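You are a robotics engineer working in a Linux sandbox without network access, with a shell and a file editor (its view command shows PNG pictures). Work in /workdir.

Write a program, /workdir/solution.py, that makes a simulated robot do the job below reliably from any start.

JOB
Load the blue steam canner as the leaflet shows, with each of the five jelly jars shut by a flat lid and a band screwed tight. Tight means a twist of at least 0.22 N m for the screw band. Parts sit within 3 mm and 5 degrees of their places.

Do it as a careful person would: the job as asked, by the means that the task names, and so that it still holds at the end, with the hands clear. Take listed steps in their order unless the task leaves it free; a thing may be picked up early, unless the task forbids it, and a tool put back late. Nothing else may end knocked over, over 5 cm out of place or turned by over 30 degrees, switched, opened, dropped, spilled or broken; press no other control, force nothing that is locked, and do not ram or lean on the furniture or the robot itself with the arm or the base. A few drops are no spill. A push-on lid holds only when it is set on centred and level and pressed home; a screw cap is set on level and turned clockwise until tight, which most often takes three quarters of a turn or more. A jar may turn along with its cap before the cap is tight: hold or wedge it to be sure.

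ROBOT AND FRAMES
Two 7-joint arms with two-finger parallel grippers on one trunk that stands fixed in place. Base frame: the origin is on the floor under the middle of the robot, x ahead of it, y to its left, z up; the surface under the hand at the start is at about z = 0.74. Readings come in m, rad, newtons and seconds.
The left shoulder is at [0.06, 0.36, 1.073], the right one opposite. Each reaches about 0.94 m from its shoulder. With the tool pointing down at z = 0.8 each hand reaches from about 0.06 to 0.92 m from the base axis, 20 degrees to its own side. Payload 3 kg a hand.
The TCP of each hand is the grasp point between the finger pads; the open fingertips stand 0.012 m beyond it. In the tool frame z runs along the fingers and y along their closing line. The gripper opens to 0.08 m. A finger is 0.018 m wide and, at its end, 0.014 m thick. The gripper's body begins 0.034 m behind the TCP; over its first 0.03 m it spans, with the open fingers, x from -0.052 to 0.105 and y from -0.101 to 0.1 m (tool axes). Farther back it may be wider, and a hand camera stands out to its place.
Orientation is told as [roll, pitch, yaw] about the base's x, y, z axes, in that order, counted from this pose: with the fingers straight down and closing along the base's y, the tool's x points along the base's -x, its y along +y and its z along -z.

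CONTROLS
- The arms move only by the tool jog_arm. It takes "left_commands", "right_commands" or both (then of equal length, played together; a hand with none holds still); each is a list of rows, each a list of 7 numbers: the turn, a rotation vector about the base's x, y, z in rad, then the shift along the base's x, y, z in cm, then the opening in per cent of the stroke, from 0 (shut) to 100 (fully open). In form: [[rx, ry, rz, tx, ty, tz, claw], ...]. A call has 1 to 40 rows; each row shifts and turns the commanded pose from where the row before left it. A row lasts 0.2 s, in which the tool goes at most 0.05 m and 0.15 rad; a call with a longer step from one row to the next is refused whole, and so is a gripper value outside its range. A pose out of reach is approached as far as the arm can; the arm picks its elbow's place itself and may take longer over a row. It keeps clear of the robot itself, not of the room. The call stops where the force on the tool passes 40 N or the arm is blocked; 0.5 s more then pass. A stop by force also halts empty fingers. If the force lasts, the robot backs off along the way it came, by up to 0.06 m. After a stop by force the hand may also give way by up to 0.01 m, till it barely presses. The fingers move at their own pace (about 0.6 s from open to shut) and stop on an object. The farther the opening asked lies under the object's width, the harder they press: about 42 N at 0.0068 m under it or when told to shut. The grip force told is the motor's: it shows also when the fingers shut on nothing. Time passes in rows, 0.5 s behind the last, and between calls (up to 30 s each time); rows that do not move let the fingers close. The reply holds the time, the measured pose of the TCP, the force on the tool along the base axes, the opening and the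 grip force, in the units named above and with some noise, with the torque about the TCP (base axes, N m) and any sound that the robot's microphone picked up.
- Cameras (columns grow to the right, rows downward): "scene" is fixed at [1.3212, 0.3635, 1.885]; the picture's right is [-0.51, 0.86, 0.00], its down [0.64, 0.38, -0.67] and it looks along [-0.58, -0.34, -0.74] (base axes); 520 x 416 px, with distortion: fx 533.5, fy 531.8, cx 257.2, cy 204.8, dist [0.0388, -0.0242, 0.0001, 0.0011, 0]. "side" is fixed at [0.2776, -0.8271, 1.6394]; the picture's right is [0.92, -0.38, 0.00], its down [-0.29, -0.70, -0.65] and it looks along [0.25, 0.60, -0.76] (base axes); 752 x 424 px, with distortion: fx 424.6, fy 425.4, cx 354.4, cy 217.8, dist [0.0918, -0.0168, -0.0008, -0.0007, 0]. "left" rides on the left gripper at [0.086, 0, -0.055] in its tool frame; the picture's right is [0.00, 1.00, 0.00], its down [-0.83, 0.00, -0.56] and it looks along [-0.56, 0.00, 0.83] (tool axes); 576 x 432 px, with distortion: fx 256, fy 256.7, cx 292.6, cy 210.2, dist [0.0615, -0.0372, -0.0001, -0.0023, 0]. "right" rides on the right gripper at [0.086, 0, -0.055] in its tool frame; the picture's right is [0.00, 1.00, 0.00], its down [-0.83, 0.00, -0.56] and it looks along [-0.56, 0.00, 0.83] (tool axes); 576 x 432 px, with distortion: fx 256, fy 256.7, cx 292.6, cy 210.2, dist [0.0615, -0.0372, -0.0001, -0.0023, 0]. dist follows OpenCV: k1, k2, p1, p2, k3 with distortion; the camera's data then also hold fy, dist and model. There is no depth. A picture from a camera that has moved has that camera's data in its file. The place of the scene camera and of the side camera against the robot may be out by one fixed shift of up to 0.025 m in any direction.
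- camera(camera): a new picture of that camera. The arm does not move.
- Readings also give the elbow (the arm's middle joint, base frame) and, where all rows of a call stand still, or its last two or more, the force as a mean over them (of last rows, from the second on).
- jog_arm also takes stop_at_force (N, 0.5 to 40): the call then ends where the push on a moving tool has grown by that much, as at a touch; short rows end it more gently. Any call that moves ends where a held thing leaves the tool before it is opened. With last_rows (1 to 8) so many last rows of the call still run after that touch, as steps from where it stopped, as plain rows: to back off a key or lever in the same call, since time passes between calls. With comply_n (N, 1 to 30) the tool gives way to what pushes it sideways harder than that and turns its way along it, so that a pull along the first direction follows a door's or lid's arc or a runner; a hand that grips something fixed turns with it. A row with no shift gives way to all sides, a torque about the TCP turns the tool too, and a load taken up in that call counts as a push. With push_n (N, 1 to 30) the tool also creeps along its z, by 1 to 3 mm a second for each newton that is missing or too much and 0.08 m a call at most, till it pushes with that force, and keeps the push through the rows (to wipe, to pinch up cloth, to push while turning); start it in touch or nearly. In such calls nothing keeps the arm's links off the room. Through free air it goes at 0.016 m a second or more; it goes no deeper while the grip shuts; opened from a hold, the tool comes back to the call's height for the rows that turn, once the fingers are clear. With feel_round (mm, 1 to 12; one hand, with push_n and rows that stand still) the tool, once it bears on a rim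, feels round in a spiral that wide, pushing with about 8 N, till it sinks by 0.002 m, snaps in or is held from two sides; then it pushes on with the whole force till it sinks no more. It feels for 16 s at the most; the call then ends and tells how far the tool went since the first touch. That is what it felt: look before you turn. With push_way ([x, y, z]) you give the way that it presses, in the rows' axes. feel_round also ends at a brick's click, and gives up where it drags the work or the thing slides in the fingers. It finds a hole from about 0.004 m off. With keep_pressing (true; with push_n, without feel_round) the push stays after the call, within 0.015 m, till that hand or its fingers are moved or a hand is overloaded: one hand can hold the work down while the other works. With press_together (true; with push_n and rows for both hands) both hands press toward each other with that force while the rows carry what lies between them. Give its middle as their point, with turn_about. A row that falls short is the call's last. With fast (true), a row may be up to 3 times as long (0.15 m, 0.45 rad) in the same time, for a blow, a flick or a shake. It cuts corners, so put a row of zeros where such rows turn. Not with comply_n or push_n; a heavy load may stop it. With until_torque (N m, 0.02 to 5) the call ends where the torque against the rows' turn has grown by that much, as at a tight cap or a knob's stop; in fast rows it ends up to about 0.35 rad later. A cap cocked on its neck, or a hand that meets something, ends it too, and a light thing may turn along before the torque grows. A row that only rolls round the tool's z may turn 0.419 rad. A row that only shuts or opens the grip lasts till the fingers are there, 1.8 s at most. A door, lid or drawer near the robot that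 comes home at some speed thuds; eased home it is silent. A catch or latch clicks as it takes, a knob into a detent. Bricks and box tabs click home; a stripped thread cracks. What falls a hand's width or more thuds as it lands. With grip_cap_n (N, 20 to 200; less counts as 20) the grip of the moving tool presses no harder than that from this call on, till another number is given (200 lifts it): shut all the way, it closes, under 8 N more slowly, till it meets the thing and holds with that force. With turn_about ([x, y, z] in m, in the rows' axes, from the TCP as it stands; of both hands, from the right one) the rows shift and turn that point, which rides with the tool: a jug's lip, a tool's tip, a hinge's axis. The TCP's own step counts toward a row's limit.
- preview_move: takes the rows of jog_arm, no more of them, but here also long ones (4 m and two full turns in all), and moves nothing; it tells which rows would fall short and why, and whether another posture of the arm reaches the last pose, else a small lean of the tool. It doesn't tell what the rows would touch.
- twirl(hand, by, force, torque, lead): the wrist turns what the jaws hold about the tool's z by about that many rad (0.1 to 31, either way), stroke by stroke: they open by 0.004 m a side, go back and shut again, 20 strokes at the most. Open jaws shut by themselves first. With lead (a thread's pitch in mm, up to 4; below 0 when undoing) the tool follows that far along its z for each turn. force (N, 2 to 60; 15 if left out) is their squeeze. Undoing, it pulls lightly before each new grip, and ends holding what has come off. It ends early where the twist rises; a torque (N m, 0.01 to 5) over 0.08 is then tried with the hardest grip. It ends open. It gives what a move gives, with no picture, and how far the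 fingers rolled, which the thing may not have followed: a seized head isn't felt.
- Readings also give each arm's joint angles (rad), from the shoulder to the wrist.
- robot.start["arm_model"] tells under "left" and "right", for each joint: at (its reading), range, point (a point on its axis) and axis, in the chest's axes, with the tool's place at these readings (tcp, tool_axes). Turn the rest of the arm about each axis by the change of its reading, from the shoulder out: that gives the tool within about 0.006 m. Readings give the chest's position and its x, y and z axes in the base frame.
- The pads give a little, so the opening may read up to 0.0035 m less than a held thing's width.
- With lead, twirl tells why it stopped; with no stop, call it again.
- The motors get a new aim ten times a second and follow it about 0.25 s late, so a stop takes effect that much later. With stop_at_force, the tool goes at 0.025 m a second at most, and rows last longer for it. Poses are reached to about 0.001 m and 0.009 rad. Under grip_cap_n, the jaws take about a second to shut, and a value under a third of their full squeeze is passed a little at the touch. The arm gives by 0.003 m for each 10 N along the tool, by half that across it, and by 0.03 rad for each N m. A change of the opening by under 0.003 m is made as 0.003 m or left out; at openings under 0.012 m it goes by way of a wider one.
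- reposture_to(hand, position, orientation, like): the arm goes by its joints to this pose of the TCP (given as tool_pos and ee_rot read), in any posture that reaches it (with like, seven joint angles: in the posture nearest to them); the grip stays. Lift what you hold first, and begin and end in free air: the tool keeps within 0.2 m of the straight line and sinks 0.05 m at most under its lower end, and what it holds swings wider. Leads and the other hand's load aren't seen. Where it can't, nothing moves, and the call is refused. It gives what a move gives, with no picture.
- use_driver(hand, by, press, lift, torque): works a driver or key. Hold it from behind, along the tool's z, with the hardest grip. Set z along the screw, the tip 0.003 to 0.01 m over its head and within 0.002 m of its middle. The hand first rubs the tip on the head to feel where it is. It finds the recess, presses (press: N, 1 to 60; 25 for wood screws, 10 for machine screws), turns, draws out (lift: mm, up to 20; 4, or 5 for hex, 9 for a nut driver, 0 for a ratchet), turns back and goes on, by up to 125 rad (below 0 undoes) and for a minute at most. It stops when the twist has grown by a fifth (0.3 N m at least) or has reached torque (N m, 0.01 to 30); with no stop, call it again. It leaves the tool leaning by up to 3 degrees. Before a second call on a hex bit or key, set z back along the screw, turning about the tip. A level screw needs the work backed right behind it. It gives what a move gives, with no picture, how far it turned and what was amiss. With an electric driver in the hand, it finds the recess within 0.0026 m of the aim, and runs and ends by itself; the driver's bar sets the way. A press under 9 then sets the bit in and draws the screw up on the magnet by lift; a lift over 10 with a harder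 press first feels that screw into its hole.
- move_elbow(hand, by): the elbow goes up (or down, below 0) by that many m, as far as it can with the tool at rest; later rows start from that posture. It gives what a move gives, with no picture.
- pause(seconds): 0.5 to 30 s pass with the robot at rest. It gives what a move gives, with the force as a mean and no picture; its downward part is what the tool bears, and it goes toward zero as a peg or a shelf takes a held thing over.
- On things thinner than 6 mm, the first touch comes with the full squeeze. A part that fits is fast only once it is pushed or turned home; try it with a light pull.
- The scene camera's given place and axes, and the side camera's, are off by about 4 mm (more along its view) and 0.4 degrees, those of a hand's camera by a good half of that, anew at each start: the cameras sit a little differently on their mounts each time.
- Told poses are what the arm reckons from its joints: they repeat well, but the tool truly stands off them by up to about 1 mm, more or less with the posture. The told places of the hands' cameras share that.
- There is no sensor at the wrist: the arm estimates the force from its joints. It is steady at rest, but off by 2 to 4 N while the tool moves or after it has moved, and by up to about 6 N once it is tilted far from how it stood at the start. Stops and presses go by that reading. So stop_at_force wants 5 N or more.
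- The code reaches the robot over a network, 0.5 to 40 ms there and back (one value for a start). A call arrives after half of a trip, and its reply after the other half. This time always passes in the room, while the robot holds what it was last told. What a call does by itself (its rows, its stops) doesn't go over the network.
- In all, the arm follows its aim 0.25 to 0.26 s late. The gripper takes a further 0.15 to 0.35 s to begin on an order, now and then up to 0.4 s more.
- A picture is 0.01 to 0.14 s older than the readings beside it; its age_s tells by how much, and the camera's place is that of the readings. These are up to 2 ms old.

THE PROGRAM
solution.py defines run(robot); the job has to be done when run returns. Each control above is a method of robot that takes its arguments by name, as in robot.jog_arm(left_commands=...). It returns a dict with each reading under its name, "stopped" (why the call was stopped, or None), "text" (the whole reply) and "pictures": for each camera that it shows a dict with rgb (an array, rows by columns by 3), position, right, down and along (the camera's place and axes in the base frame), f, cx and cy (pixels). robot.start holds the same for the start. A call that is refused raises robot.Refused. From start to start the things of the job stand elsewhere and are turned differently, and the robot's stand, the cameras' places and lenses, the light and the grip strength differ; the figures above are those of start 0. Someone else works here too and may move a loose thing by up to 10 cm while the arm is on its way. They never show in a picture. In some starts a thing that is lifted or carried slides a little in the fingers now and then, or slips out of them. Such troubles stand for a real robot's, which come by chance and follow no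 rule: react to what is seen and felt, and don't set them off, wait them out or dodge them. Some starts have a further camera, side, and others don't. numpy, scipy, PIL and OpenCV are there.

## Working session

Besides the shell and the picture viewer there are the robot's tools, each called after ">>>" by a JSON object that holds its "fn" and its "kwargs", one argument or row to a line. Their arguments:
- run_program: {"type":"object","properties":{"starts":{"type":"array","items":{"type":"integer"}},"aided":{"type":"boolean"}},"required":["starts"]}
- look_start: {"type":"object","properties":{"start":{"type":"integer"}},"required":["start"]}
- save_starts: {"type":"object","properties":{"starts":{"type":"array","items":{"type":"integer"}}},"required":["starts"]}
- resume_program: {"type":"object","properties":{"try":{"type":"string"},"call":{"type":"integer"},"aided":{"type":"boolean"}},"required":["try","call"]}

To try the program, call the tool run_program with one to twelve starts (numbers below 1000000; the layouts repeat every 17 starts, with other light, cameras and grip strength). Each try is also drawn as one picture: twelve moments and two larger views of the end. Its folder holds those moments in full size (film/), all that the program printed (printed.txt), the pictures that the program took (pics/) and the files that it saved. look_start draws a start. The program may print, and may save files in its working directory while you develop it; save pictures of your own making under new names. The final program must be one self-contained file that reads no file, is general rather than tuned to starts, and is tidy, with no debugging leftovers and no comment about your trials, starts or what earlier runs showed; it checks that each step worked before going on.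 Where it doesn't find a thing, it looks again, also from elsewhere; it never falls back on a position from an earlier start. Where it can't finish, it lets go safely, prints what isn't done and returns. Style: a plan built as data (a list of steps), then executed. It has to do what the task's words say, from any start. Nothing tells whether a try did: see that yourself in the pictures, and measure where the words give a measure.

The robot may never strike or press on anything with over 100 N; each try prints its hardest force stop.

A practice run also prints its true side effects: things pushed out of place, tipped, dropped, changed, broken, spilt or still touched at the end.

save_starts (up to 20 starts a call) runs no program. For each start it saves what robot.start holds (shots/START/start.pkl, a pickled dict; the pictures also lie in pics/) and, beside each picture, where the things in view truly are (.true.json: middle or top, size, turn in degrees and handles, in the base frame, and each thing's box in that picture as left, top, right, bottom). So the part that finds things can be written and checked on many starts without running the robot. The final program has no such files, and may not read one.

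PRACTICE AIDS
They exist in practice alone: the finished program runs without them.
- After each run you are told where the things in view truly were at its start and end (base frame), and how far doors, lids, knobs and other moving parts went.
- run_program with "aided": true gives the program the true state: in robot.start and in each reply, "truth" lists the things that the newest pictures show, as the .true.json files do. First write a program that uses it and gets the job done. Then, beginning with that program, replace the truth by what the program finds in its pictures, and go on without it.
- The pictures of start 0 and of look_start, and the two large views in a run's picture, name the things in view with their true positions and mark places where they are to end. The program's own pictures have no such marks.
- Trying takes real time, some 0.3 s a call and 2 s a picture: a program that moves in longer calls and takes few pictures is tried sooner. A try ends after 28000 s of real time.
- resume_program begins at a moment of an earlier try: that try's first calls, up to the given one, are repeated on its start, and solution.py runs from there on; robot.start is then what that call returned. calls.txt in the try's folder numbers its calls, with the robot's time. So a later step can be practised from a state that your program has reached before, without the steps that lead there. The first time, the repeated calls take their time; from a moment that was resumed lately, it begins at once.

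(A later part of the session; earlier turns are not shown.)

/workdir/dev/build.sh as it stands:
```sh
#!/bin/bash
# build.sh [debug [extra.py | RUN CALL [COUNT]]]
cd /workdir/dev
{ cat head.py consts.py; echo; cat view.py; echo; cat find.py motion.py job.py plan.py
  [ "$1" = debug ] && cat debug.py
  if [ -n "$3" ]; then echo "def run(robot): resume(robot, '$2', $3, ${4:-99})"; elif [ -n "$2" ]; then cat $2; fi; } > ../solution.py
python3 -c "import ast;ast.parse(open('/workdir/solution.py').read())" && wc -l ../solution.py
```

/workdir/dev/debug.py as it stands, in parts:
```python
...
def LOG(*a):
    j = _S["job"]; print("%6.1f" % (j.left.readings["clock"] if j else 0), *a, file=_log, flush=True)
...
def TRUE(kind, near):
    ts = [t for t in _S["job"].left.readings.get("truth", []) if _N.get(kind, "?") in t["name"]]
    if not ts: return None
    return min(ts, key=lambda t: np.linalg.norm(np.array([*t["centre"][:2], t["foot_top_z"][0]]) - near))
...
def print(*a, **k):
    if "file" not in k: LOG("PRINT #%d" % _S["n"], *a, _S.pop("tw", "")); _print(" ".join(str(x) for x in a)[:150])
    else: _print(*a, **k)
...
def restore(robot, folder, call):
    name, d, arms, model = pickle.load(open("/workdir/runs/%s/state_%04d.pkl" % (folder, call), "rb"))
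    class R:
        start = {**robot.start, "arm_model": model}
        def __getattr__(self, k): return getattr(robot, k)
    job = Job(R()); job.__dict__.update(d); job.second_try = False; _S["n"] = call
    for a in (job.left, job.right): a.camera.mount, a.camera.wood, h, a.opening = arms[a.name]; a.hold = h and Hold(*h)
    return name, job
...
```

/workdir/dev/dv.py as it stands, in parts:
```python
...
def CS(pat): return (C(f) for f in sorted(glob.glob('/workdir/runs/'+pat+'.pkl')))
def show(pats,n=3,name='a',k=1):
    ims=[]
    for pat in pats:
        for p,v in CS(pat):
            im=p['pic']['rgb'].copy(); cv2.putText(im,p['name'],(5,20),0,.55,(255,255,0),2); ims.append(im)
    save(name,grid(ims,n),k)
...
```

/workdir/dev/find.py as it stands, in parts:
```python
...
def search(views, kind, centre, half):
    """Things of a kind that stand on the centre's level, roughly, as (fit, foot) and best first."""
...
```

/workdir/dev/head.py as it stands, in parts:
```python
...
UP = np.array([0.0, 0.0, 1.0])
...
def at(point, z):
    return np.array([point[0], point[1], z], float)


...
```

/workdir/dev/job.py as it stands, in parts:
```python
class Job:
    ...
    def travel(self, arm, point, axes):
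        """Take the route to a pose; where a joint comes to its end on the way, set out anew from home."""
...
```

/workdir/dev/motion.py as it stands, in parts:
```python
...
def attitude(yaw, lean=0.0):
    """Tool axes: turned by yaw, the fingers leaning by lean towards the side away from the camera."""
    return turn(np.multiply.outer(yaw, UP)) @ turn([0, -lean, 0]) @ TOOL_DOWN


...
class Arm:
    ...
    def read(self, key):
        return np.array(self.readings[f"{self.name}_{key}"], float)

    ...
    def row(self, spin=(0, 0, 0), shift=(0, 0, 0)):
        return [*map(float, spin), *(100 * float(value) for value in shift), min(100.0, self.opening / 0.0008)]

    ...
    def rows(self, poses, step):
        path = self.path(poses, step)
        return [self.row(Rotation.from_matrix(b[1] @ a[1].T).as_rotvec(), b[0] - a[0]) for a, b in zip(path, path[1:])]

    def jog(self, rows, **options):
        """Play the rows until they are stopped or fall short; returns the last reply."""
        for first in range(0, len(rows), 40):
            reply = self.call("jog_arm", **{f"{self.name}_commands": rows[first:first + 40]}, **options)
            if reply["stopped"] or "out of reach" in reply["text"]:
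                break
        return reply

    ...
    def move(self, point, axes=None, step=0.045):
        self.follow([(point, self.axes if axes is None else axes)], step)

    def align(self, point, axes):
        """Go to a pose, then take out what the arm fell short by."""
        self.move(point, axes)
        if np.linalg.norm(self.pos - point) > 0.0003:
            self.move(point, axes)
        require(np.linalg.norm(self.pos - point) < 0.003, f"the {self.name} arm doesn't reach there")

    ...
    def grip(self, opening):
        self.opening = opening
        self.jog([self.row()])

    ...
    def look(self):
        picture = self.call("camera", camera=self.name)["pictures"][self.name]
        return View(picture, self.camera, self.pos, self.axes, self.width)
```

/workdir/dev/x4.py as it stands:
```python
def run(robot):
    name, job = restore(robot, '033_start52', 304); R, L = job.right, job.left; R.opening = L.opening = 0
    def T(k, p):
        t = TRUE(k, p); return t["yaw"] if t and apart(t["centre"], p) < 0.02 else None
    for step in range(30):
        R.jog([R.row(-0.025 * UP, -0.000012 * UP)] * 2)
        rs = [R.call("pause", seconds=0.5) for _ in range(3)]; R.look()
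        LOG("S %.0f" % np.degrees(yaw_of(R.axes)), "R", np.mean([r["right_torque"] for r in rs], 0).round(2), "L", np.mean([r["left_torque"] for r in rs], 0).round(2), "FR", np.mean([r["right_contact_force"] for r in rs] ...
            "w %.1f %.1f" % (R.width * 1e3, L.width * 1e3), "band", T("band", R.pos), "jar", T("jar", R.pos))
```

```bash
cd /workdir/dev; grep " S " ../runs/034_start52/log.txt | sed -e 's/  */ /g' | cut -c7-
```

```text
 S 87 R [-0.14 0.05 0.23] L [-0.17 -0. 0.43] FR [-1. 0. -4.] w 51.0 51.0 band None jar 14.0
 S 84 R [-0.16 0.05 0.21] L [-0.2 0.02 0.52] FR [-1. 1. -2.] w 50.8 51.0 band None jar 15.0
 S 81 R [-0.09 0.15 0.17] L [-0.22 -0.05 0.54] FR [-1. -0. -1.] w 50.6 51.0 band None jar 15.0
 S 79 R [-0.02 0.12 0.05] L [-0.21 -0.02 0.66] FR [-0. -0. -0.] w 50.3 51.0 band None jar 15.0
 S 76 R [-0.07 0.19 0.37] L [-0.3 -0.1 0.3] FR [-1. 1. -0.] w 50.3 51.0 band None jar 14.0
 S 73 R [-0.19 0.09 0.4 ] L [-0.24 0.02 0.31] FR [ 0. 0. -1.] w 50.3 50.9 band None jar 13.0
 S 70 R [-0.31 -0.19 0.39] L [-0.12 0.21 0.27] FR [-1. 0. -1.] w 50.3 50.8 band None jar 11.0
 S 67 R [-0.35 -0.24 0.31] L [-0.15 0.19 0.33] FR [-0. 2. 0.] w 50.6 50.8 band None jar 11.0
 S 64 R [-0.34 -0.3 0.28] L [-0.18 0.13 0.38] FR [-2. 1. 0.] w 50.9 50.8 band None jar 11.0
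 S 61 R [-0.14 -0.18 0.07] L [-0.19 0.08 0.53] FR [-1. 0. -1.] w 51.0 50.8 band None jar 11.0
 S 59 R [-0.07 -0.17 0.2 ] L [-0.2 -0.01 0.51] FR [-1. 0. 0.] w 51.0 50.8 band None jar 12.0
 S 56 R [0.06 0.05 0.16] L [-0.24 0.09 0.51] FR [-0. -1. -1.] w 50.9 50.8 band None jar 11.0
 S 53 R [-0.14 -0.11 -0.08] L [-0.12 0.25 0.74] FR [-0. 0. -1.] w 50.8 50.8 band None jar 12.0
 S 50 R [-0.28 -0.18 -0.12] L [-0.14 0.28 0.75] FR [-0. 1. -1.] w 50.4 50.8 band None jar 12.0
 S 47 R [-0.05 -0.05 0.21] L [-0.29 0.01 0.46] FR [-0. -0. 0.] w 50.3 50.8 band None jar 11.0
 S 45 R [-0.25 -0. 0.31] L [-0.21 0.07 0.36] FR [ 0. 0. -1.] w 50.5 50.8 band None jar 11.0
 S 42 R [-0.28 -0.2 0.07] L [-0.17 0.12 0.45] FR [-1. 1. 0.] w 50.8 50.8 band None jar 11.0
 S 39 R [-0.31 -0.22 -0.13] L [0.01 0.2 0.78] FR [-1. 1. 0.] w 51.0 50.8 band None jar 11.0
 S 36 R [-0.26 -0.17 -0.01] L [-0. 0.22 0.68] FR [ 0. -1. 0.] w 51.0 50.8 band None jar 11.0
 S 33 R [-0.08 -0.07 0.01] L [-0.3 0.07 0.7 ] FR [-1. 1. 0.] w 51.0 50.8 band None jar 11.0
 S 30 R [-0.08 -0.03 -0.03] L [-0.35 0.07 0.63] FR [-2. -0. 1.] w 50.8 50.8 band None jar 12.0
 S 27 R [ 0.03 -0.1 0.03] L [-0.38 0.04 0.64] FR [-2. -1. 0.] w 50.4 50.8 band None jar 12.0
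 S 24 R [-0.07 0. 0.42] L [-0.31 0.14 0.33] FR [-2. -1. 1.] w 50.3 50.8 band None jar 11.0
 S 22 R [ 0.14 -0.05 0.73] L [-0.47 0.1 0.12] FR [-3. -2. 1.] w 50.3 50.8 band None jar 10.0
 S 19 R [-0.15 -0.07 0.48] L [-0.13 0.28 0.31] FR [-2. -3. -0.] w 50.6 50.8 band None jar 10.0
 S 16 R [0.22 0.01 0.48] L [-0.46 0.17 0.14] FR [-4. -2. 2.] w 50.9 50.8 band None jar 10.0
 S 13 R [ 0.14 -0.14 0.47] L [-0.45 0.23 0.24] FR [-6. -2. 1.] w 51.0 50.8 band None jar 10.0
 S 10 R [ 0.21 -0.02 0.29] L [-0.58 0.17 0.3 ] FR [-5. -3. 1.] w 51.0 50.8 band None jar 11.0
 S 7 R [-0.1 -0.08 0.12] L [-0.25 0.29 0.43] FR [-4. -2. 1.] w 50.8 50.8 band None jar 11.0
 S 4 R [ 0.11 -0.11 0.06] L [-0.46 0.24 0.63] FR [-4. -1. 1.] w 50.5 50.8 band None jar 11.0
```

```bash
cd /workdir/dev; L() { n=$(grep -m1 -e "$2" ../runs/$1/log.txt | sed 's/.*#\([0-9]*\) .*/\1/'); ./lg $1 $((n-$3)) $((n+$4)) ${5:-170}; }; echo 57; L 033_start57 "PRINT.*lid 2" 8 24; L 033_start57 "PRINT.*band 3 tight" 12 30; echo 61; L 033_start61 "PRINT.*lid 2" 8 32; echo 55;  L 033_start55 "PRINT.*lid 5" 8 2; echo 63; L 033_start63 "PRINT.*thermo" 14 2
```

```text
57
 462.3 #260 locate lid [ 0.6126 -0.4965] moved [-0.1 0.4] fit 0.66 err [ 0.6 -0.5] z0.758 tilt 0
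 471.5 #266 grasp [right lid [ 0.6126 -0.4965 0.7685] 0.0440] -> at [ 0.6127 -0.4969 0.7692] w 0.0440 true [0.613, -0.496] z0.758 yaw -89 tilt 0
 477.0 #268 right {} [ 0.75 -0.0985 0.8663] yaw 1.46 F [-1.3 0. 1.7] T [ 0.01 -0.15 0. ] w 0.0126 stopped in row 18 (right hand): the held thing left the tool; the comman
 477.0 PRINT #268 lid 2 on its jar: the right arm was stopped in row 18 (right hand): the held thing left the tool; the commanded pose is now the measured one 
 509.5 #287 serve [right jar 0.7850] -> 0 
 523.2 #290 locate lid [ 0.7505 -0.0985] moved [1.1 0.1] fit 0.70 err [ 0.5 -1.5] z0.811 tilt 0
 523.2 #291 locate lid [ 0.7505 -0.0985] moved [1.1 0.2] fit 0.71 err [ 0.5 -1.5] z0.811 tilt 0
 523.2 STEP #291 lid 3 on its jar
1084.3 #611 choose [right [[ 0.8124 -0.1512 0.818 ]] [ 0.8124 -0.1512 0.818 ] 0.0580 0.0000] -> [0 A(0.10,-0.00) A(0.10,-0.00)] 
1088.7 #613 locate shut jar [ 0.8137 -0.1509] moved [1.3 0.3] fit 0.62 err [ 0.7 -0.9] z0.755 tilt 0
1090.1 #615 locate shut jar [ 0.8133 -0.1509] moved [-0.4 0. ] fit 0.71 err [ 0.3 -0.9] z0.755 tilt 0
1096.6 #620 grasp [right band [ 0.8133 -0.1509 0.818 ] 0.0500] -> at [ 0.8134 -0.1511 0.8182] w 0.0503 true [0.778, -0.041] z0.803 yaw 140 tilt 0
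1099.5 #622 right {} [ 0.8135 -0.1515 0.95 ] yaw 0.11 F [ 0.1 -0.3 0.8] T [ 0.05 0.02 -0.09] w 0.0000 stopped in row 3 (right hand): the held thing left the tool; the com
1099.5 PRINT #622 band 3 tight: the right arm was stopped in row 3 (right hand): the held thing left the tool; the commanded pose is now the measured one 
1143.9 #644 locate band [ 0.8156 -0.1501] moved [3.2 1.1] fit 0.38 err [ 38.6 -109.1] z0.803 tilt 0
1145.4 #646 locate band NONE near [ 0.8156 -0.1501 0.8076] true [0.777, -0.041] z0.803 yaw 139 tilt 0
1151.3 #648 locate band NONE near [ 0.8156 -0.1501 0.8076] true [0.777, -0.041] z0.803 yaw 139 tilt 0
1156.0 #650 locate band NONE near [ 0.8156 -0.1501 0.8076] true [0.777, -0.041] z0.803 yaw 139 tilt 0
1156.0 PRINT #650 band 3 tight: the band isn't where it was 
61
 300.7 #177 locate lid [ 0.4089 -0.1609] moved [0.1 0.3] fit 0.58 err [0.9 1.1] z0.758 tilt 0
 309.6 #183 grasp [right lid [ 0.4089 -0.1609 0.7685] 0.0440] -> at [ 0.4085 -0.1606 0.7691] w 0.0441 true [0.408, -0.162] z0.758 yaw -93 tilt 0
 314.7 #185 right {} [0.6124 0.0269 0.8675] yaw 0.21 F [-0.5 -1.3 -0.7] T [ 0. -0.12 -0.13] w 0.0263 stopped in row 17 (right hand): the held thing left the tool; the com
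 314.7 PRINT #185 lid 2 on its jar: the right arm was stopped in row 17 (right hand): the held thing left the tool; the commanded pose is now the measured one 
 346.9 #204 serve [right jar 0.7850] -> 2 
 361.3 #207 locate lid [0.6083 0.022 ] moved [-3.4 -4.1] fit 0.46 err [0.3 1. ] z0.809 tilt 6
 361.3 #208 locate lid [0.6083 0.022 ] moved [-3.4 -4.1] fit 0.47 err [0.3 1. ] z0.809 tilt 6
 361.3 PRINT #208 lid 2 on its jar: the lid lies askew 
55
 469.4 #275 locate lid [ 0.4445 -0.2721] moved [-0.1 0.3] fit 0.56 err [-0.5 0.9] z0.758 tilt 0
 478.6 #281 grasp [right lid [ 0.4445 -0.2721 0.7685] 0.0440] -> at [ 0.4442 -0.2736 0.7682] w 0.0442 true [0.444, -0.272] z0.759 yaw -90 tilt 0
 481.6 #283 right {} [ 0.4433 -0.2715 0.867 ] yaw 1.47 F [-0.2 0. 0.6] T [ 0.01 -0.06 -0.02] w 0.0000 stopped in row 3 (right hand): the held thing left the tool; the com
 481.6 PRINT #283 lid 5 on its jar: the right arm was stopped in row 3 (right hand): the held thing left the tool; the commanded pose is now the measured one 
63
1500.8 #827 find_body thermometer 0.28 [ 0.7422 -0.3945 0.7645] tilt 176.9 true [0.742, -0.395, 0.763] tilt 180
1500.8 #827 choose [right [[ 0.7417 -0.3943 0.776 ]] [ 0.7417 -0.3943 0.776 ] 0.0230 0.6300] -> [0 A(0.73,0.00) A(0.73,0.00)] 
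1513.7 #832 grasp [right thermometer [ 0.7417 -0.3943 0.776 ] 0.0060] -> at [ 0.7416 -0.3957 0.7757] w 0.0060 true [0.742, -0.395] z0.740 yaw 43 tilt 180
1516.5 #834 right {} [ 0.7411 -0.3937 0.9228] yaw 0.74 F [ 0.2 0. -0.4] T [ 0.01 0.02 -0.08] w 0.0000 stopped in row 4 (right hand): the held thing left the tool; the com
1516.5 PRINT #834 thermometer into the dome: the right arm was stopped in row 4 (right hand): the held thing left the tool; the commanded pose is now the measured one 
```

```bash
cd /workdir/runs; for f in $(grep -l "left the tool" 0*/log.txt); do awk -v f=${f%/log.txt} '/ grasp /{g=$0; t=$1} /left the tool/ && !/PRINT/{match(g,/grasp \[[a-z]* [a-z]*/); a=substr(g,RSTART+7,RLENGTH-7); match(g,/-> at \[[^]]*\]/); b=substr(g,RSTART+6,RLENGTH-6); match($0,/\} \[[^]]*\]/); c=substr($0,RSTART+2,RLENGTH-2); match($0,/row [0-9]*/); r=substr($0,RSTART,RLENGTH); match($0,/w 0.[0-9]*/); print f,a,b,"->",c,r,substr($0,RSTART,RLENGTH),"dt",$1-t}' $f; done | sed 's/  */ /g'; echo; cat 0{21,33}*/log.txt | grep "grasp .right lid" | sed -e 's/.*-> at \[ *[^ ]* *[^ ]* *\([^] ]*\).*/\1/' | sort | uniq -c | awk '{printf "%s:%s ",$2,$1}'; echo; cat 0{21,33}*/log.txt | grep " slide " | awk '$4!="0.0" && $5!="0.0"' | cut -c1-80 | head
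```

```text
011_start17 -> row 3 dt 0
012_start0 right lid -> [ 0.485 -0.3526 0.8945] row 8 w 0.0043 dt 3.3
013_start0 right band -> [ 0.4921 -0.5212 0.8952] row 7 w 0.64 dt 3.2
013_start4 left dome -> [0.7337 0.3882 0.9219] row 3 w 0.0000 dt 2.4
017_start9 left jar -> [ 0.5903 -0.0037 0.9719] row 4 w 0.0000 dt 189.8
019_start0 right band -> [ 0.5637 -0.0988 0.967 ] row 4 w 0.0155 dt 2.7
019_start1 right rack -> [ 0.7762 -0.4791 0.8948] row 4 w 0.63 dt 2.6
019_start2 right band -> [ 0.7944 -0.089 0.8393] row 5 w 0.0305 dt 1.2
020_start1 left jar -> [0.5462 0.2644 0.8995] row 6 w 0.0000 dt 3
020_start1 left jar -> [0.5251 0.3014 0.9002] row 4 w 0.0410 dt 2.4
021_start10 right lid -> [ 0.5021 -0.2645 0.8955] row 9 w 0.0003 dt 3.7
021_start15 right band -> [ 0.6298 -0.3198 0.8949] row 8 w 0.0010 dt 3.3
021_start15 right band -> [0.7486 0.0024 0.9649] row 4 w 0.0000 dt 2.7
022_start10 right lid -> [ 0.4731 -0.31 0.7612] row 2 w 0.49 dt 0.8
023_start10 -> [ 0.4712 -0.3077 0.7671] row 3 w 0.71 dt 577.3
023_start10 -> row 3 w 0.0000 dt 577.3
026_start1 left jar -> [0.4685 0.3104 0.9878] row 6 w 0.0410 dt 3
033_start55 right lid -> [ 0.4433 -0.2715 0.867 ] row 3 w 0.0000 dt 3
033_start57 right lid -> [ 0.75 -0.0985 0.8663] row 18 w 0.0126 dt 5.5
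033_start57 right band -> [ 0.8135 -0.1515 0.95 ] row 3 w 0.11 dt 2.9
033_start61 right lid -> [0.6124 0.0269 0.8675] row 17 w 0.21 dt 5.1
033_start63 right thermometer -> [ 0.7411 -0.3937 0.9228] row 4 w 0.74 dt 2.8
033_start63 right thermometer -> [ 0.5431 -0.0321 0.9559] row 4 w 0.0000 dt 3.2

279.6:1 281.7:1 281.9:1 283.1:1 285.0:1 286.4:1 289.4:1 304.5:1 308.2:1 309.6:1 309.8:1 309.9:1 310.2:1 319.7:1 322.4:1 323.4:1 329.7:1 332.4:1 332.5:1 333.9:1 334.1:1 337.5:1 340.8:1 341.3:1 350.8:1 352.3:1 354.7:1 357.5:1 357.5:1 359.5:1 361.1:1 364.2:1 364.4:1 368.8:1 373.1:1 373.5:1 378.9:1 378.9:1 379.5:1 382.7:1 383.6:1 384.3:1 386.0:1 389.8:1 393.1:1 393.2:1 396.6:1 398.5:1 398.9:1 400.9:1 409.6:1 411.3:1 412.1:1 417.0:1 420.7:1 421.1:1 422.3:1 428.5:1 438.8:1 440.9:1 447.1:1 448.6:1 449.2:1 458.1:1 462.9:1 471.2:1 471.5:1 471.6:1 472.2:1 476.5:1 478.6:1 479.5:1 489.0:1 489.3:1 498.2:1 500.2:1 506.1:1 506.1:1 513.2:1 526.1:1 534.1:1 551.4:1 569.6:1 581.2:1 608.4:1 635.1:1 696.0:1 731.5:1 
 330.8 #175 slide jar 2.8 true [-0.4  1.2 -3.9] tilt 1
 641.2 #367 slide lid 1.8 true [-0.4 -0.4 -0.5] tilt 179
 769.5 #439 slide shut jar -2.0 true [0.6 0.3 1.1] tilt 0
 906.9 #515 slide shut jar 0.0 true [-0.9  1.9 -0.8] tilt 1
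1054.1 #603 slide shut jar 0.0 true [-1.1  0.6 -0.3] tilt 1
1196.7 #678 slide shut jar 0.0 true [-1.6  1.1 -0.5] tilt 0
1333.2 #757 slide shut jar 0.0 true [-0.1  0.8  0.3] tilt 0
  92.7 #38 slide rack -1.6 true [ 0.1 -0.1 -1.5] tilt 0
 699.0 #406 slide shut jar 0.0 true [ 1.4 -1.   0.4] tilt 1
 837.4 #484 slide shut jar 0.0 true [ 1.3  0.9 -0.8] tilt 1
```

```bash
cd /workdir/runs; python3 - <<'E'
import glob,re,collections
c=collections.Counter()
for f in sorted(glob.glob('0[23][13]_*/log.txt')):
    L=open(f).read().split('\n')
    for i,l in enumerate(L):
        m=re.search(r'grasp \[right lid .*-> at \[([^\]]*)\] w (\S+) (.*)',l)
        if m:
            z=float(m[1].split()[2]); nxt=[x for x in L[i+1:i+5] if 'slide' in x or 'left the' in x][:1]
            if z>0.7688 or f.startswith('033_start57') or f.startswith('033_start61'): print(f[:11],z,m[2],m[3][-25:],re.sub(' +',' ',nxt[0])[12:70] if nxt else '')
            c[round(z,4)]+=1
print(sorted(c.items()))
E
cd ../dev; ./lg 033_start59 215 480 150 | grep -v -e serve -e slide -e reposture | head -70
```

```text
[]
 370.8 #215 locate lid [ 0.5107 -0.4354] moved [-0.2 0.4] fit 0.60 err [ 0.7 -0.4] z0.758 tilt 0
 378.9 #220 grasp [right lid [ 0.5107 -0.4354 0.7685] 0.0440] -> at [ 0.5105 -0.4356 0.7674] w 0.0430 true [0.51, -0.435] z0.758 yaw -92 tilt 1
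 384.2 #223 locate jar [ 0.7447 -0.1411] moved [2.9 0.8] fit 0.48 err [ 0.7 -0.1] z0.755 tilt 0
 387.9 #226 lower lid -> [ 0.7447 -0.1411 0.8155] at [ 0.7449 -0.1411 0.8259] left 1.0 true [0.745, -0.141] z0.817 yaw -140 tilt 0
 396.1 #230 locate lid NONE near [ 0.7447 -0.1411 0.8115] true [0.744, -0.141] z0.856 yaw -140 tilt 0
 400.9 #232 locate lid NONE near [ 0.7447 -0.1411 0.8115] true [0.745, -0.14] z0.866 yaw -28 tilt 0
 407.4 #234 locate lid NONE near [ 0.7447 -0.1411 0.8115] true [0.744, -0.141] z0.866 yaw 150 tilt 0
 407.4 PRINT #234 lid 3 on its jar: the lid isn't where it was 
 455.5 #256 locate lid NONE near [ 0.7447 -0.1411 0.8115] true [0.768, -0.075] z0.811 yaw -86 tilt 0
 460.3 #258 locate lid NONE near [ 0.7447 -0.1411 0.8115] true [0.768, -0.075] z0.811 yaw -86 tilt 0
 460.3 #258 choose [right [[ 0.5126 -0.3086 0.7685] [ 0.5126 -0.3726 0.7685] [ 0.8526 0.2934 0.7685]] [ 0.7447 -0.1411 0.826 ] 0.0580 0.0000] -> [0 A(
 469.2 #260 locate lid [ 0.5142 -0.3097] moved [ 1.6 -1.2] fit 0.62 err [0.2 0.3] z0.758 tilt 0
 470.9 #262 locate lid NONE near [ 0.5142 -0.3097 0.758 ] true [0.514, -0.31] z0.758 yaw -92 tilt 0
 476.6 #264 locate lid [ 0.5144 -0.3101] moved [ 0.1 -0.3] fit 0.60 err [ 0.4 -0.1] z0.758 tilt 0
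 485.7 #268 right {f7} [ 0.5138 -0.31 0.774 ] yaw 1.57 F [-0.2 -0.2 2.1] T [ 0.18 -0.14 0.04] w 0.0435 touch2
 487.4 #269 right {f5} [ 0.5138 -0.3099 0.7739] yaw 1.57 F [-0.3 -0.3 2.3] T [ 0.18 -0.13 0.05] w 0.0435 touch5
 487.4 PRINT #269 lid 3 on its jar: the hand met something on its way to the lid 
 534.8 #290 locate lid NONE near [ 0.7447 -0.1411 0.8115] true [0.768, -0.075] z0.811 yaw -86 tilt 0
 539.7 #292 locate lid NONE near [ 0.7447 -0.1411 0.8115] true [0.768, -0.075] z0.811 yaw -86 tilt 0
 539.7 #292 choose [right [[ 0.5106 -0.3726 0.7685] [ 0.5146 -0.3086 0.7685] [ 0.8546 0.2954 0.7685]] [ 0.7447 -0.1411 0.826 ] 0.0580 0.0000] -> [0 A(
 548.4 #294 locate lid [ 0.5125 -0.3729] moved [ 1.9 -0.3] fit 0.60 err [ 0.5 -0.9] z0.758 tilt 0
 550.0 #296 locate lid NONE near [ 0.5125 -0.3729 0.758 ] true [0.512, -0.372] z0.758 yaw -92 tilt 0
 555.7 #298 locate lid [ 0.5127 -0.3729] moved [ 0.2 -0.1] fit 0.55 err [ 0.7 -0.9] z0.758 tilt 0
 569.6 #304 grasp [right lid [ 0.5127 -0.3729 0.7685] 0.0440] -> at [ 0.5129 -0.3725 0.7682] w 0.0443 true [0.513, -0.373] z0.758 yaw -92 tilt 0
 574.7 #307 locate jar [ 0.7446 -0.1411] moved [-0.1 0. ] fit 0.28 err [ 0.6 -0.1] z0.755 tilt 0
 579.6 #311 lower lid -> [ 0.7446 -0.1411 0.8155] at [ 0.745 -0.1412 0.8258] left 0.1 true [0.745, -0.141] z0.815 yaw -56 tilt 0
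 583.2 #315 locate lid [ 0.7427 -0.137 ] moved [-1.9 4.1] fit 0.40 err [-0.3 3. ] z0.811 tilt 0
 583.2 PRINT #315 lid 3 on its jar: the lid lies askew 
 630.5 #336 locate lid [ 0.7428 -0.139 ] moved [-1.8 2.1] fit 0.46 err [-0.2 1. ] z0.811 tilt 0
 630.5 #337 locate lid [ 0.7428 -0.1391] moved [-1.8 2.1] fit 0.46 err [-0.2 0.9] z0.811 tilt 0
 630.5 STEP #337 lid 4 on its jar
 630.5 #337 choose [right [[ 0.5146 -0.3086 0.7685] [ 0.8346 -0.2846 0.7685] [ 0.8506 0.2914 0.7685]] [ 0.6541 -0.0693 0.826 ] 0.0580 0.0000] -> [1 A(
 636.4 #339 locate lid [ 0.8427 -0.2832] moved [8.1 1.3] fit 0.45 err [ 99.7 -143.2] z0.811 tilt 0
 638.5 #341 locate lid NONE near [ 0.8427 -0.2832 0.758 ] true [0.743, -0.14] z0.811 yaw -56 tilt 0
 645.2 #343 locate lid [ 0.8529 -0.2866] moved [10.1 -3.3] fit 0.32 err [ 109.9 -146.6] z0.811 tilt 0
 662.1 #351 find_body lid 0.24 [ 0.8519 -0.2826 0.7465] tilt 13.9 true [0.743, -0.14, 0.813] tilt 0
 662.1 PRINT #351 lid 4 on its jar: the lid isn't where it was 
 711.9 #372 locate lid NONE near [ 0.6541 -0.0693 0.8115] true [0.712, -0.03] z0.811 yaw -176 tilt 0
 716.7 #374 locate lid NONE near [ 0.6541 -0.0693 0.8115] true [0.712, -0.03] z0.811 yaw -176 tilt 0
 716.7 #374 choose [right [[ 0.5146 -0.3086 0.7685] [ 0.8526 -0.2846 0.7505]] [ 0.6541 -0.0693 0.826 ] 0.0580 0.0000] -> [0 A(1.57,-0.00) A(1.26,-0.00
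 720.8 #376 locate lid [ 0.5148 -0.3093] moved [ 0.2 -0.7] fit 0.58 err [ 0.8 -0.3] z0.758 tilt 0
 722.4 #378 locate lid [ 0.5149 -0.3086] moved [0.1 0.7] fit 0.62 err [0.9 0.4] z0.758 tilt 0
 731.5 #384 grasp [right lid [ 0.5149 -0.3086 0.7685] 0.0440] -> at [ 0.5147 -0.3094 0.7689] w 0.0440 true [0.515, -0.309] z0.758 yaw -92 tilt 0
 736.4 #387 locate jar [ 0.6551 -0.0697] moved [ 1. -0.3] fit 0.42 err [ 1.1 -0.7] z0.755 tilt 0
 741.4 #391 lower lid -> [ 0.6551 -0.0697 0.8155] at [ 0.6547 -0.0699 0.8258] left -0.6 true [0.655, -0.069] z0.815 yaw -110 tilt 1
 745.2 #395 locate lid [ 0.6554 -0.0695] moved [0.3 0.2] fit 0.64 err [ 0.4 -0.5] z0.811 tilt 0
 745.2 STEP #395 lid 5 on its jar
 764.0 #403 find_body lid 0.26 [ 0.8479 -0.2846 0.7448] tilt 7.7 true [0.743, -0.14, 0.813] tilt 0
 764.0 PRINT #403 lid 5 on its jar: the lid isn't where it was 
 815.3 #425 locate lid NONE near [ 0.671 -0.1376 0.8115] true [0.655, -0.069] z0.811 yaw -110 tilt 0
 820.1 #427 locate lid NONE near [ 0.671 -0.1376 0.8115] true [0.655, -0.069] z0.811 yaw -110 tilt 0
 820.1 #427 choose [right [[ 0.8366 -0.2826 0.7685]] [ 0.671 -0.1376 0.826 ] 0.0580 0.0000] -> [0 A(0.00,-0.00) A(0.94,-0.00)] 
 823.6 #429 locate lid [ 0.8427 -0.2833] moved [ 6.1 -0.7] fit 0.45 err [ 99.7 -143.3] z0.811 tilt 0
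 825.2 #431 locate lid NONE near [ 0.8427 -0.2833 0.758 ] true [0.743, -0.14] z0.811 yaw -56 tilt 0
 831.9 #433 locate lid NONE near [ 0.8427 -0.2833 0.758 ] true [0.743, -0.14] z0.811 yaw -56 tilt 0
 837.0 #435 locate lid [ 0.8444 -0.2876] moved [ 1.8 -4.2] fit 0.40 err [ 101.4 -147.6] z0.811 tilt 0
 849.6 PRINT #441 lid 5 on its jar: the lid isn't properly between the fingers 
 898.0 #464 locate lid NONE near [ 0.671 -0.1376 0.8115] true [0.655, -0.069] z0.811 yaw -110 tilt 0
 902.8 #466 locate lid NONE near [ 0.671 -0.1376 0.8115] true [0.655, -0.069] z0.811 yaw -110 tilt 0
 902.8 #466 choose [right [[ 0.8366 -0.2886 0.7685]] [ 0.671 -0.1376 0.826 ] 0.0580 0.0000] -> [0 A(0.00,-0.00) A(0.94,-0.00)] 
 906.3 #468 locate lid [ 0.8439 -0.2882] moved [7.2 0.3] fit 0.46 err [ 100.9 -148.2] z0.811 tilt 0
 908.0 #470 locate lid NONE near [ 0.8439 -0.2882 0.758 ] true [0.743, -0.14] z0.811 yaw -56 tilt 0
 914.7 #472 locate lid [ 0.8534 -0.2919] moved [ 9.5 -3.6] fit 0.32 err [ 110.4 -151.9] z0.811 tilt 0
 931.8 #480 find_body lid 0.24 [ 0.8466 -0.2908 0.7458] tilt 12.0 true [0.743, -0.14, 0.813] tilt 0
 931.8 PRINT #480 lid 5 on its jar: the lid isn't where it was 
```

```bash
cd /workdir/dev; python3 - <<'E'
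exec(open('dv.py').read())
for p,v in CS('033_start59/c0[23]*'):
    n=int(p['name'].split('/')[1][1:5])
    if 213<n<320 and p['hand']=='right': print(n,p['state']['right_width'],p['state']['right_grip_force'],end=' | ')
show(['033_start59/c0223*','033_start59/c0230*','033_start59/c0262*','033_start59/c0294*','033_start59/c0307*','033_start59/c0315*'],3)
E
cd ../runs; cat 0[23][013]_*/log.txt | grep "grasp .right lid" | sed -e 's/.*-> at \[ *[^ ]* *[^ ]* *\([^] ]*\) *\] w \([0-9.]*\).*/\1/' | head -0; python3 - <<'E'
import glob,re,collections
c=collections.Counter()
for f in sorted(glob.glob('/workdir/runs/03[23]_*/log.txt')):
    L=open(f).read().split('\n')
    for i,l in enumerate(L):
        m=re.search(r'grasp \[right lid.*-> +at \[([^\]]*)\] w (\S+) (.*)',l)
        if m:
            z=float(m[1].split()[2]); nxt=[x for x in L[i+1:i+5] if 'slide' in x or 'left the' in x][:1]
            c[round(z,4),m[2][-3:],'SLIP' if nxt and 'left' in nxt[0] else '']+=1
print(sorted(c.items()))
E
```

```text
215 0.058 0.0 | 223 0.0429 34.2 | 230 0.0429 0.1 | 232 0.0429 0.0 | 234 0.043 0.1 | 243 0.0431 0.0 | 245 0.0431 0.0 | 247 0.0431 0.1 | 256 0.0433 0.0 | 258 0.0433 0.1 | 260 0.0434 0.1 | 262 0.0434 0.0 | 264 0.0435 0.0 | 278 0.0436 0.0 | 280 0.0437 0.0 | 282 0.0437 0.1 | 290 0.0439 0.0 | 292 0.0439 0.1 | 294 0.0579 0.0 | 296 0.0579 0.0 | 298 0.0579 0.1 | 307 0.0443 37.0 | 315 0.0583 0.1 | [((0.7534, '438', ''), 1), ((0.7673, '442', ''), 1), ((0.7674, '430', ''), 1), ((0.7676, '440', ''), 1), ((0.7676, '442', ''), 1), ((0.7677, '438', ''), 1), ((0.7677, '439', ''), 1), ((0.7677, '440', ''), 1), ((0.7678, '438', ''), 1), ((0.7678, '439', ''), 1), ((0.7678, '440', ''), 1), ((0.7679, '429', ''), 1), ((0.7679, '442', ''), 1), ((0.768, '439', ''), 1), ((0.768, '440', ''), 1), ((0.768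, '442', ''), 3), ((0.7681, '439', ''), 1), ((0.7681, '441', ''), 1), ((0.7681, '442', ''), 1), ((0.7682, '437', ''), 1), ((0.7682, '439', ''), 1), ((0.7682, '442', 'SLIP'), 1), ((0.7682, '443', ''), 2), ((0.7683, '429', ''), 1), ((0.7683, '437', ''), 1), ((0.7683, '441', ''), 1), ((0.7684, '439', ''), 1), ((0.7684, '440', ''), 1), ((0.7684, '442', ''), 2), ((0.7684, '443', ''), 1), ((0.7685, '439', ''), 1), ((0.7685, '440', ''), 1), ((0.7685, '442', ''), 1), ((0.7685, '443', ''), 1), ((0.7686, '432', ''), 1), ((0.7686, '441', ''), 2), ((0.7686, '442', ''), 2), ((0.7687, '439', ''), 1), ((0.7688, '439', ''), 1), ((0.7688, '440', ''), 1), ((0.7689, '440', ''), 1), ((0.7689, '442', ''), 1), ((0.769, '442', ''), 1), ((0.769, '443', ''), 1), ((0.7691, '441', 'SLIP'), 1), ((0.7692, '440', ''), 1), ((0.7692, '440', 'SLIP'), 1)]
```

View /workdir/v/a.png

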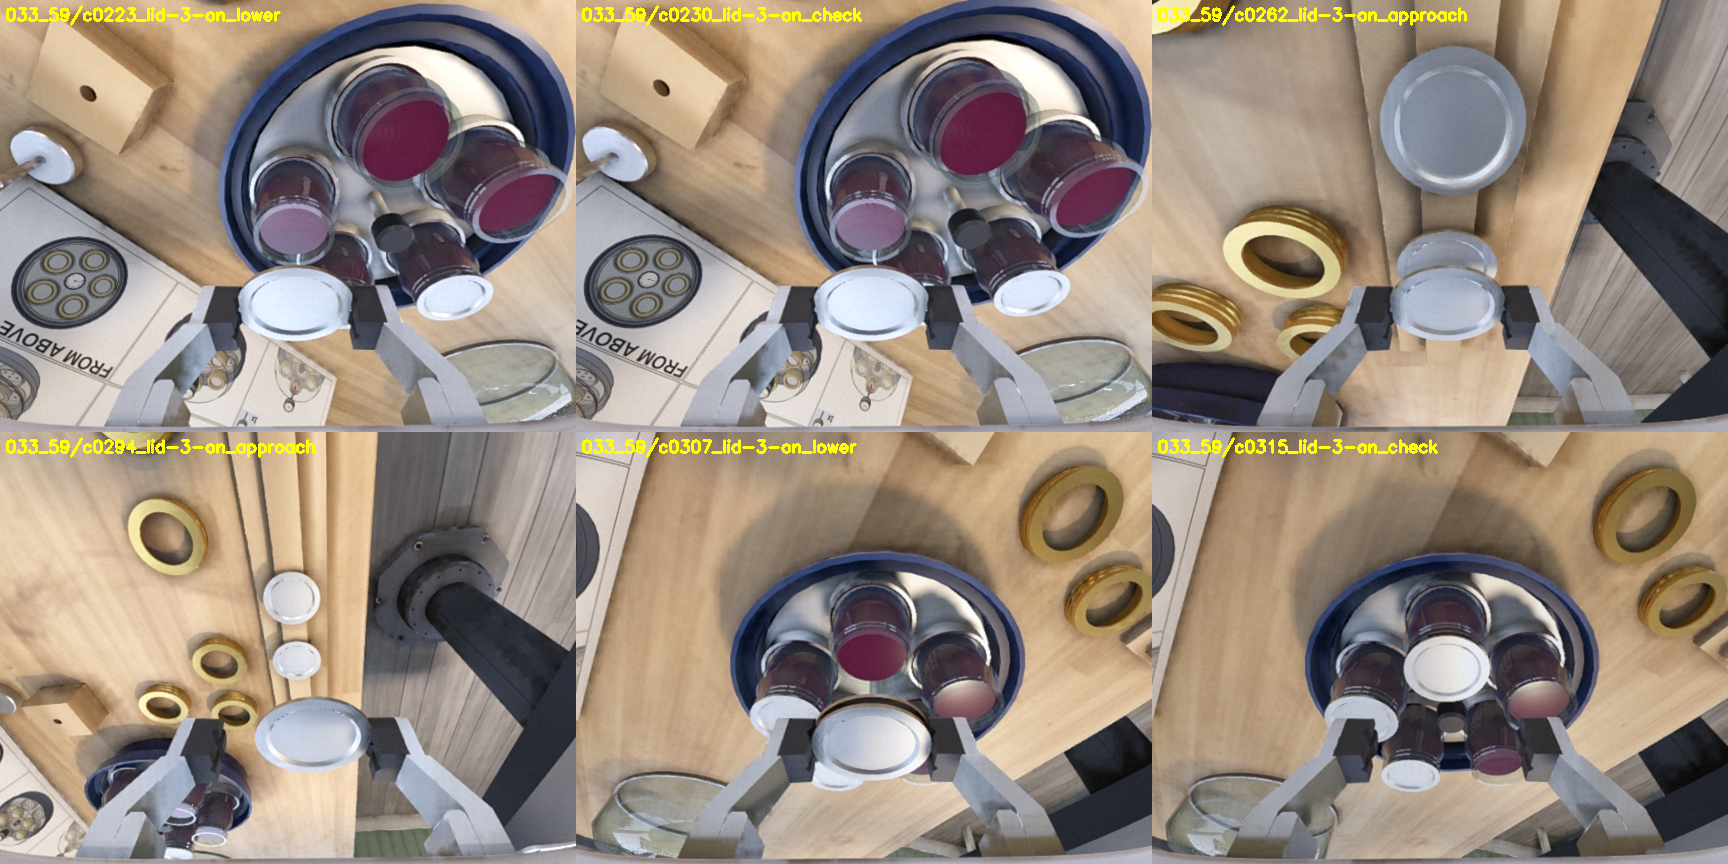

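```bash
cd /workdir/dev; for d in ../runs/033*; do echo -n "${d: -2}: "; grep "grasp .right lid" $d/log.txt | sed 's/.* w 0.0\([0-9]*\).*/\1/' | tr '\n' ' '; done; echo; grep "STEP.*lid" ../runs/033_start59/log.txt; cat > x6.py <<'E'
def run(robot):
    name, job = restore(robot, FOLDER, STATE); arm = job.right; rng = np.random.default_rng(1)
    feet = [f for f in job.table["lid"] if f[2] > 0.75]; foot = feet[0]; arm.opening = 0.058
    job.travel(arm, foot + 0.03 * UP, attitude(1.57))
    for n in range(64):
        cap, dz = (200, 20)[n % 2], (-0.0025, -0.0012, 0, 0.0008)[n // 2 % 4]
        arm.look(); t = TRUE("lid", foot)
        if t["tilt"] > 4 or abs(t["centre"][2] - 0.76) > 0.0015:
            LOG("LOST", t["centre"], t["tilt"]); feet.pop(0)
            if not feet: return
            foot = feet[0]; job.travel(arm, foot + 0.03 * UP, attitude(1.57)); continue
        axes = attitude(1.57 + rng.uniform(-0.3, 0.3)); off = rng.uniform(-0.0012, 0.0012, 2)
        p = at(np.array(t["centre"][:2]) + off, 0.7685 + dz)
        arm.align(p + 0.006 * UP, axes); arm.align(p, axes); z = arm.pos[2]
        arm.opening = 0; arm.jog([arm.row()], grip_cap_n=cap); w0, f0 = arm.width, arm.read("grip_force")
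        r = arm.jog(arm.rows([(p + 0.05 * UP, axes), (p + 0.006 * UP, axes)], 0.045) + [arm.row()] * 2); w1 = arm.width
        arm.move(at(foot, p[2] + 0.002), axes); arm.grip(0.058); w2 = arm.width
        LOG("G cap %d z %.1f w %.1f F %.0f w1 %.1f open %.1f" % (cap, z * 1e3 - 700, w0 * 1e3, f0, w1 * 1e3, w2 * 1e3), "STOP" if r["stopped"] else "")
        for k in range(3):
            if arm.width < 0.055: arm.grip(0); arm.grip(0.07); LOG("  again", arm.width)
        arm.opening = 0.058; arm.move(p + 0.02 * UP, axes)
E
```

```text
52: 443 443 443 440 443 53: 442 442 442 432 442 55: 442 442 442 442 442 442 57: 440 440 440 437 440 59: 440 440 430 443 440 60: 437 442 442 442 442 61: 441 441 63: 439 429 439 439 429 64: 441 441 438 438 441 66: 440 442 440 
 300.5 STEP #169 lid 1 on its jar
 336.8 STEP #190 lid 2 on its jar
 365.0 STEP #211 lid 3 on its jar
 630.5 STEP #337 lid 4 on its jar
 745.2 STEP #395 lid 5 on its jar
```

```bash
cd /workdir/dev; grep "STEP.*lid 1" ../runs/033_start63/log.txt; n=$(grep "STEP.*lid 1" ../runs/033_start63/log.txt | sed 's/.*#\([0-9]*\) .*/\1/'); sed -e "s/FOLDER/'033_start59'/; s/STATE/169/" x6.py > x4.py; ./build.sh debug x4.py
```

```text
 400.3 STEP #230 lid 1 on its jar
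1472 ../solution.py
```

>>> {"fn": "resume_program", "kwargs": {
  "try": "033_start59",
  "call": 169,
  "aided": true
}}

```text
start 59: the program crashed; ended at 931 s after 517 calls; force stops 0; side effects: jc flat is still touched; jc flat is still touched; picture: runs/035_start59/film.png
truly, at the start (base frame, m): canner pan middle [0.71, -0.09, 0.759], turned -90.0 degrees; jar rack middle [0.758, -0.427, 0.771], turned -90.0 degrees; small jelly jar middle [0.551, 0.333, 0.769], turned 127.0 degrees; flat sealing lid middle [0.515, -0.247, 0.76], turned -92.0 degrees; small jelly jar middle [0.528, 0.246, 0.769], turned -71.0 degrees; flat sealing lid middle [0.514, -0.31, 0.76], turned -92.0 degrees; small jelly jar middle [0.554, 0.158, 0.769], turned 36.0 degrees; flat sealing lid middle [0.512, -0.372, 0.76], turned -92.0 degrees; small jelly jar middle [0.501, -0.027, 0.769], turned -81.0 degrees; flat sealing lid middle [0.51, -0.435, 0.76], turned -92.0 degrees; small jelly jar middle [0.721, 0.073, 0.769], turned 145.0 degrees; flat sealing lid middle [0.509, -0.498, 0.76], turned -92.0 degrees; glass canner dome middle [0.806, 0.285, 0.787], turned 150.0 degrees; dial thermometer middle [0.848, -0.283, 0.763], turned 148.0 degrees; screw band middle [0.595, -0.23, 0.746], turned -90.0 degrees; screw band middle [0.592, -0.306, 0.746], turned -87.0 degrees
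truly, at the end (base frame, m): canner pan middle [0.71, -0.09, 0.759], turned -90.0 degrees; jar rack middle [0.711, -0.09, 0.775], turned -39.0 degrees; small jelly jar middle [0.744, -0.141, 0.784], turned 166.0 degrees; flat sealing lid middle [0.516, -0.246, 0.76], turned -92.0 degrees; small jelly jar middle [0.713, -0.03, 0.784], turned -50.0 degrees; flat sealing lid middle [0.514, -0.309, 0.76], turned -92.0 degrees; small jelly jar middle [0.673, -0.137, 0.784], turned 99.0 degrees; flat sealing lid middle [0.512, -0.372, 0.76], turned -92.0 degrees; small jelly jar middle [0.654, -0.069, 0.784], turned -17.0 degrees; flat sealing lid middle [0.511, -0.435, 0.76], turned -92.0 degrees; small jelly jar middle [0.768, -0.074, 0.784], turned 66.0 degrees; flat sealing lid middle [0.514, -0.31, 0.766], turned -93.0 degrees; glass canner dome middle [0.806, 0.285, 0.787], turned 150.0 degrees; dial thermometer middle [0.848, -0.283, 0.763], turned 148.0 degrees; screw band middle [0.595, -0.23, 0.746], turned -90.0 degrees; screw band middle [0.592, -0.306, 0.746], turned -87.0 degrees
Traceback (most recent call last):
  File "solution.py", line 1465, in run
    arm.align(p + 0.006 * UP, axes); arm.align(p, axes); z = arm.pos[2]
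                                     ~~~~~~~~~^^^^^^^^^
  File "solution.py", line 558, in align
    require(np.linalg.norm(self.pos - point) < 0.003, f"the {self.name} arm doesn't reach there")
    ~~~~~~~^^^^^^^^^^^^^^^^^^^^^^^^^^^^^^^^^^^^^^^^^^^^^^^^^^^^^^^^^^^^^^^^^^^^^^^^^^^^^^^^^^^^^^
  File "solution.py", line 443, in require
    raise Trouble(trouble)
<run_path>.Trouble: the right arm doesn't reach there
```

```bash
cd /workdir/dev; grep -e " G " -e LOST -e again ../runs/035_start59/log.txt | cut -c8- | sed -e 's/G cap //' | tr '\n' '|'; echo; n=$(grep -m1 -e "PRINT.*lid 4" ../runs/033_start66/log.txt | sed 's/.*#\([0-9]*\) .*/\1/'); ./lg 033_start66 $((n-8)) $((n+24)) 170; grep -e calibrate -e follow_rack -e "sight_round" -e "locate rack" ../runs/033_start66/log.txt | sed 's/  */ /g' | cut -c1-200
```

```text
200 z 66.4 w 44.0 F 36 w1 43.5 open 57.5 |20 z 67.0 w 44.2 F 19 w1 44.2 open 58.2 |200 z 67.9 w 43.9 F 37 w1 43.9 open 57.9 |20 z 67.4 w 44.2 F 17 w1 44.0 open 58.0 |200 z 68.4 w 44.0 F 37 w1 44.0 open 58.0 |20 z 68.2 w 44.4 F 18 w1 44.4 open 58.4 |200 z 68.8 w 43.8 F 37 w1 43.8 open 57.8 |20 z 69.0 w 44.2 F 17 w1 44.2 open 58.2 |200 z 65.4 w 44.0 F 38 w1 44.0 open 58.0 |20 z 65.6 w 44.2 F 17 w1 44.2 open 58.2 |200 z 68.0 w 44.0 F 37 w1 44.0 open 58.0 |20 z 67.6 w 44.2 F 17 w1 44.2 open 58.2 |200 z 68.4 w 44.0 F 37 w1 44.0 open 58.0 |20 z 68.6 w 44.3 F 18 w1 44.3 open 58.3 |200 z 69.0 w 44.0 F 37 w1 44.0 open 58.0 |20 z 70.2 w 44.4 F 18 w1 44.4 open 58.4 |200 z 66.6 w 43.9 F 38 w1 43.9 open 57.9 |20 z 66.3 w 44.2 F 17 w1 44.2 open 58.2 |200 z 66.4 w 44.0 F 37 w1 44.0 open 58.0 |20 z 67.9 w 44.3 F 18 w1 44.3 open 58.3 |200 z 68.7 w 43.8 F 37 w1 43.8 open 57.8 |20 z 68.7 w 44.1 F 19 w1 44.1 open 58.1 |200 z 69.4 w 43.8 F 37 w1 43.8 open 57.8 |20 z 69.6 w 44.4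 F 19 w1 44.4 open 58.4 |200 z 65.3 w 44.0 F 37 w1 44.0 open 58.0 |20 z 66.2 w 44.3 F 18 w1 44.3 open 58.3 |200 z 67.9 w 43.9 F 38 w1 43.9 open 57.9 |20 z 67.4 w 44.4 F 18 w1 44.4 open 58.4 |200 z 69.0 w 43.9 F 37 w1 43.9 open 57.9 |20 z 68.3 w 44.2 F 17 w1 44.2 open 58.2 |200 z 69.7 w 43.8 F 37 w1 43.8 open 57.8 |20 z 69.1 w 44.3 F 18 w1 44.3 open 58.3 |200 z 66.5 w 43.9 F 37 w1 43.9 open 57.9 |20 z 65.1 w 44.1 F 17 w1 44.1 open 58.1 |200 z 68.2 w 44.0 F 37 w1 44.0 open 58.0 |20 z 66.9 w 44.5 F 17 w1 44.5 open 57.5 |200 z 69.3 w 44.0 F 37 w1 44.0 open 58.0 |20 z 67.5 w 44.3 F 18 w1 44.3 open 58.3 |200 z 69.4 w 43.8 F 37 w1 43.8 open 57.8 |20 z 69.3 w 44.3 F 18 w1 44.3 open 58.3 |200 z 66.2 w 44.0 F 37 w1 44.0 open 58.0 |20 z 66.5 w 44.3 F 18 w1 44.3 open 58.3 |200 z 67.6 w 44.1 F 37 w1 44.1 open 58.1 |20 z 67.4 w 44.2 F 17 w1 44.2 open 58.2 |200 z 67.5 w 43.5 F 37 w1 43.5 open 57.5 |20 z 68.1 w 44.1 F 17 w1 44.1 open 58.1 |200 z 69.1 w 43.9 F 37 w1 43.9 open 57.9 |20 z 68.9 w 44.4 F 19 w1 44.4 open 58.4 |200 z 65.4 w 44.0 F 36 w1 44.0 open 58.0 |20 z 65.4 w 44.1 F 17 w1 44.1 open 58.1 |200 z 66.9 w 43.0 F 35 w1 43.0 open 43.0 |  again 0.043|  again 0.043|  again 0.043|LOST [0.509, -0.496, 0.779] 0|
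 438.2 #253 lower lid -> [ 0.6394 -0.0044 0.8155] at [ 0.6392 -0.0045 0.8264] left 0.1 true [0.64, -0.006] z0.816 yaw -74 tilt 0
 442.0 #257 locate lid [ 0.6389 -0.0049] moved [-0.5 -0.5] fit 0.72 err [-1.1 1.1] z0.811 tilt 0
 442.0 STEP #257 lid 4 on its jar
 444.0 #259 locate knob [0.7144 0.0081] moved [ 19.9 -13.7] fit 0.32 err [ 20.4 -12.9] z0.744 tilt 0
 444.0 PRINT #259 lid 4 on its jar: the knob has moved 
 489.9 #280 locate knob [0.7143 0.0078] moved [ 19.8 -14.1] fit 0.31 err [ 20.3 -13.2] z0.744 tilt 0
 489.9 PRINT #280 lid 4 on its jar: the knob has moved 
 54.5 #22 locate rack [ 0.7656 -0.3515] moved [-0.4 0.5] fit 0.43 err [-1.4 1.5] z0.740 tilt 0
 54.5 #22 locate rack [ 0.7672 -0.3535] moved [ 1.2 -1.5] fit 0.42 err [ 0.2 -0.5] z0.740 tilt 0
 54.5 #22 locate rack [ 0.7686 -0.3516] moved [2.6 0.4] fit 0.37 err [1.6 1.4] z0.740 tilt 0
 54.5 #22 calibrate_camera [right] -> [ 0.7 -0. 1.9] [ 0.08 -0.11 -0. ] yaw 247.8 true [0.767, -0.353] z0.740 yaw -94 tilt 0
 70.4 #28 sight_round [right pan [0.692 0.022 0.74 ]] -> [0.6936 0.0215 0.74 ] 
 75.3 #30 locate rack [ 0.7669 -0.3523] moved [-0.3 -0.2] fit 0.48 err [-0.1 0.7] z0.740 tilt 0
 76.7 #32 locate rack [ 0.7669 -0.3521] moved [0.1 0.2] fit 0.44 err [-0.1 0.9] z0.740 tilt 0
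 101.6 #48 locate rack [0.6931 0.0223] moved [-0.5 0.8] fit 0.48 err [-0.9 1.3] z0.744 tilt 0
 120.3 #55 locate rack [0.6913 0.0249] moved [-1.9 2.6] fit 0.44 err [-2.7 3.9] z0.744 tilt 0
 120.3 #55 locate rack [0.6986 0.0237] moved [5.5 1.4] fit 0.40 err [4.6 2.7] z0.744 tilt 0
 120.3 #55 locate rack [0.694 0.0174] moved [ 0.9 -4.9] fit 0.41 err [ 0. -3.6] z0.744 tilt 0
 120.3 #55 calibrate_camera [left] -> [-4.4 0.4 -0.6] [0.01 0.02 0.01] yaw 277.6 true [0.694, 0.021] z0.744 yaw -64 tilt 0
```

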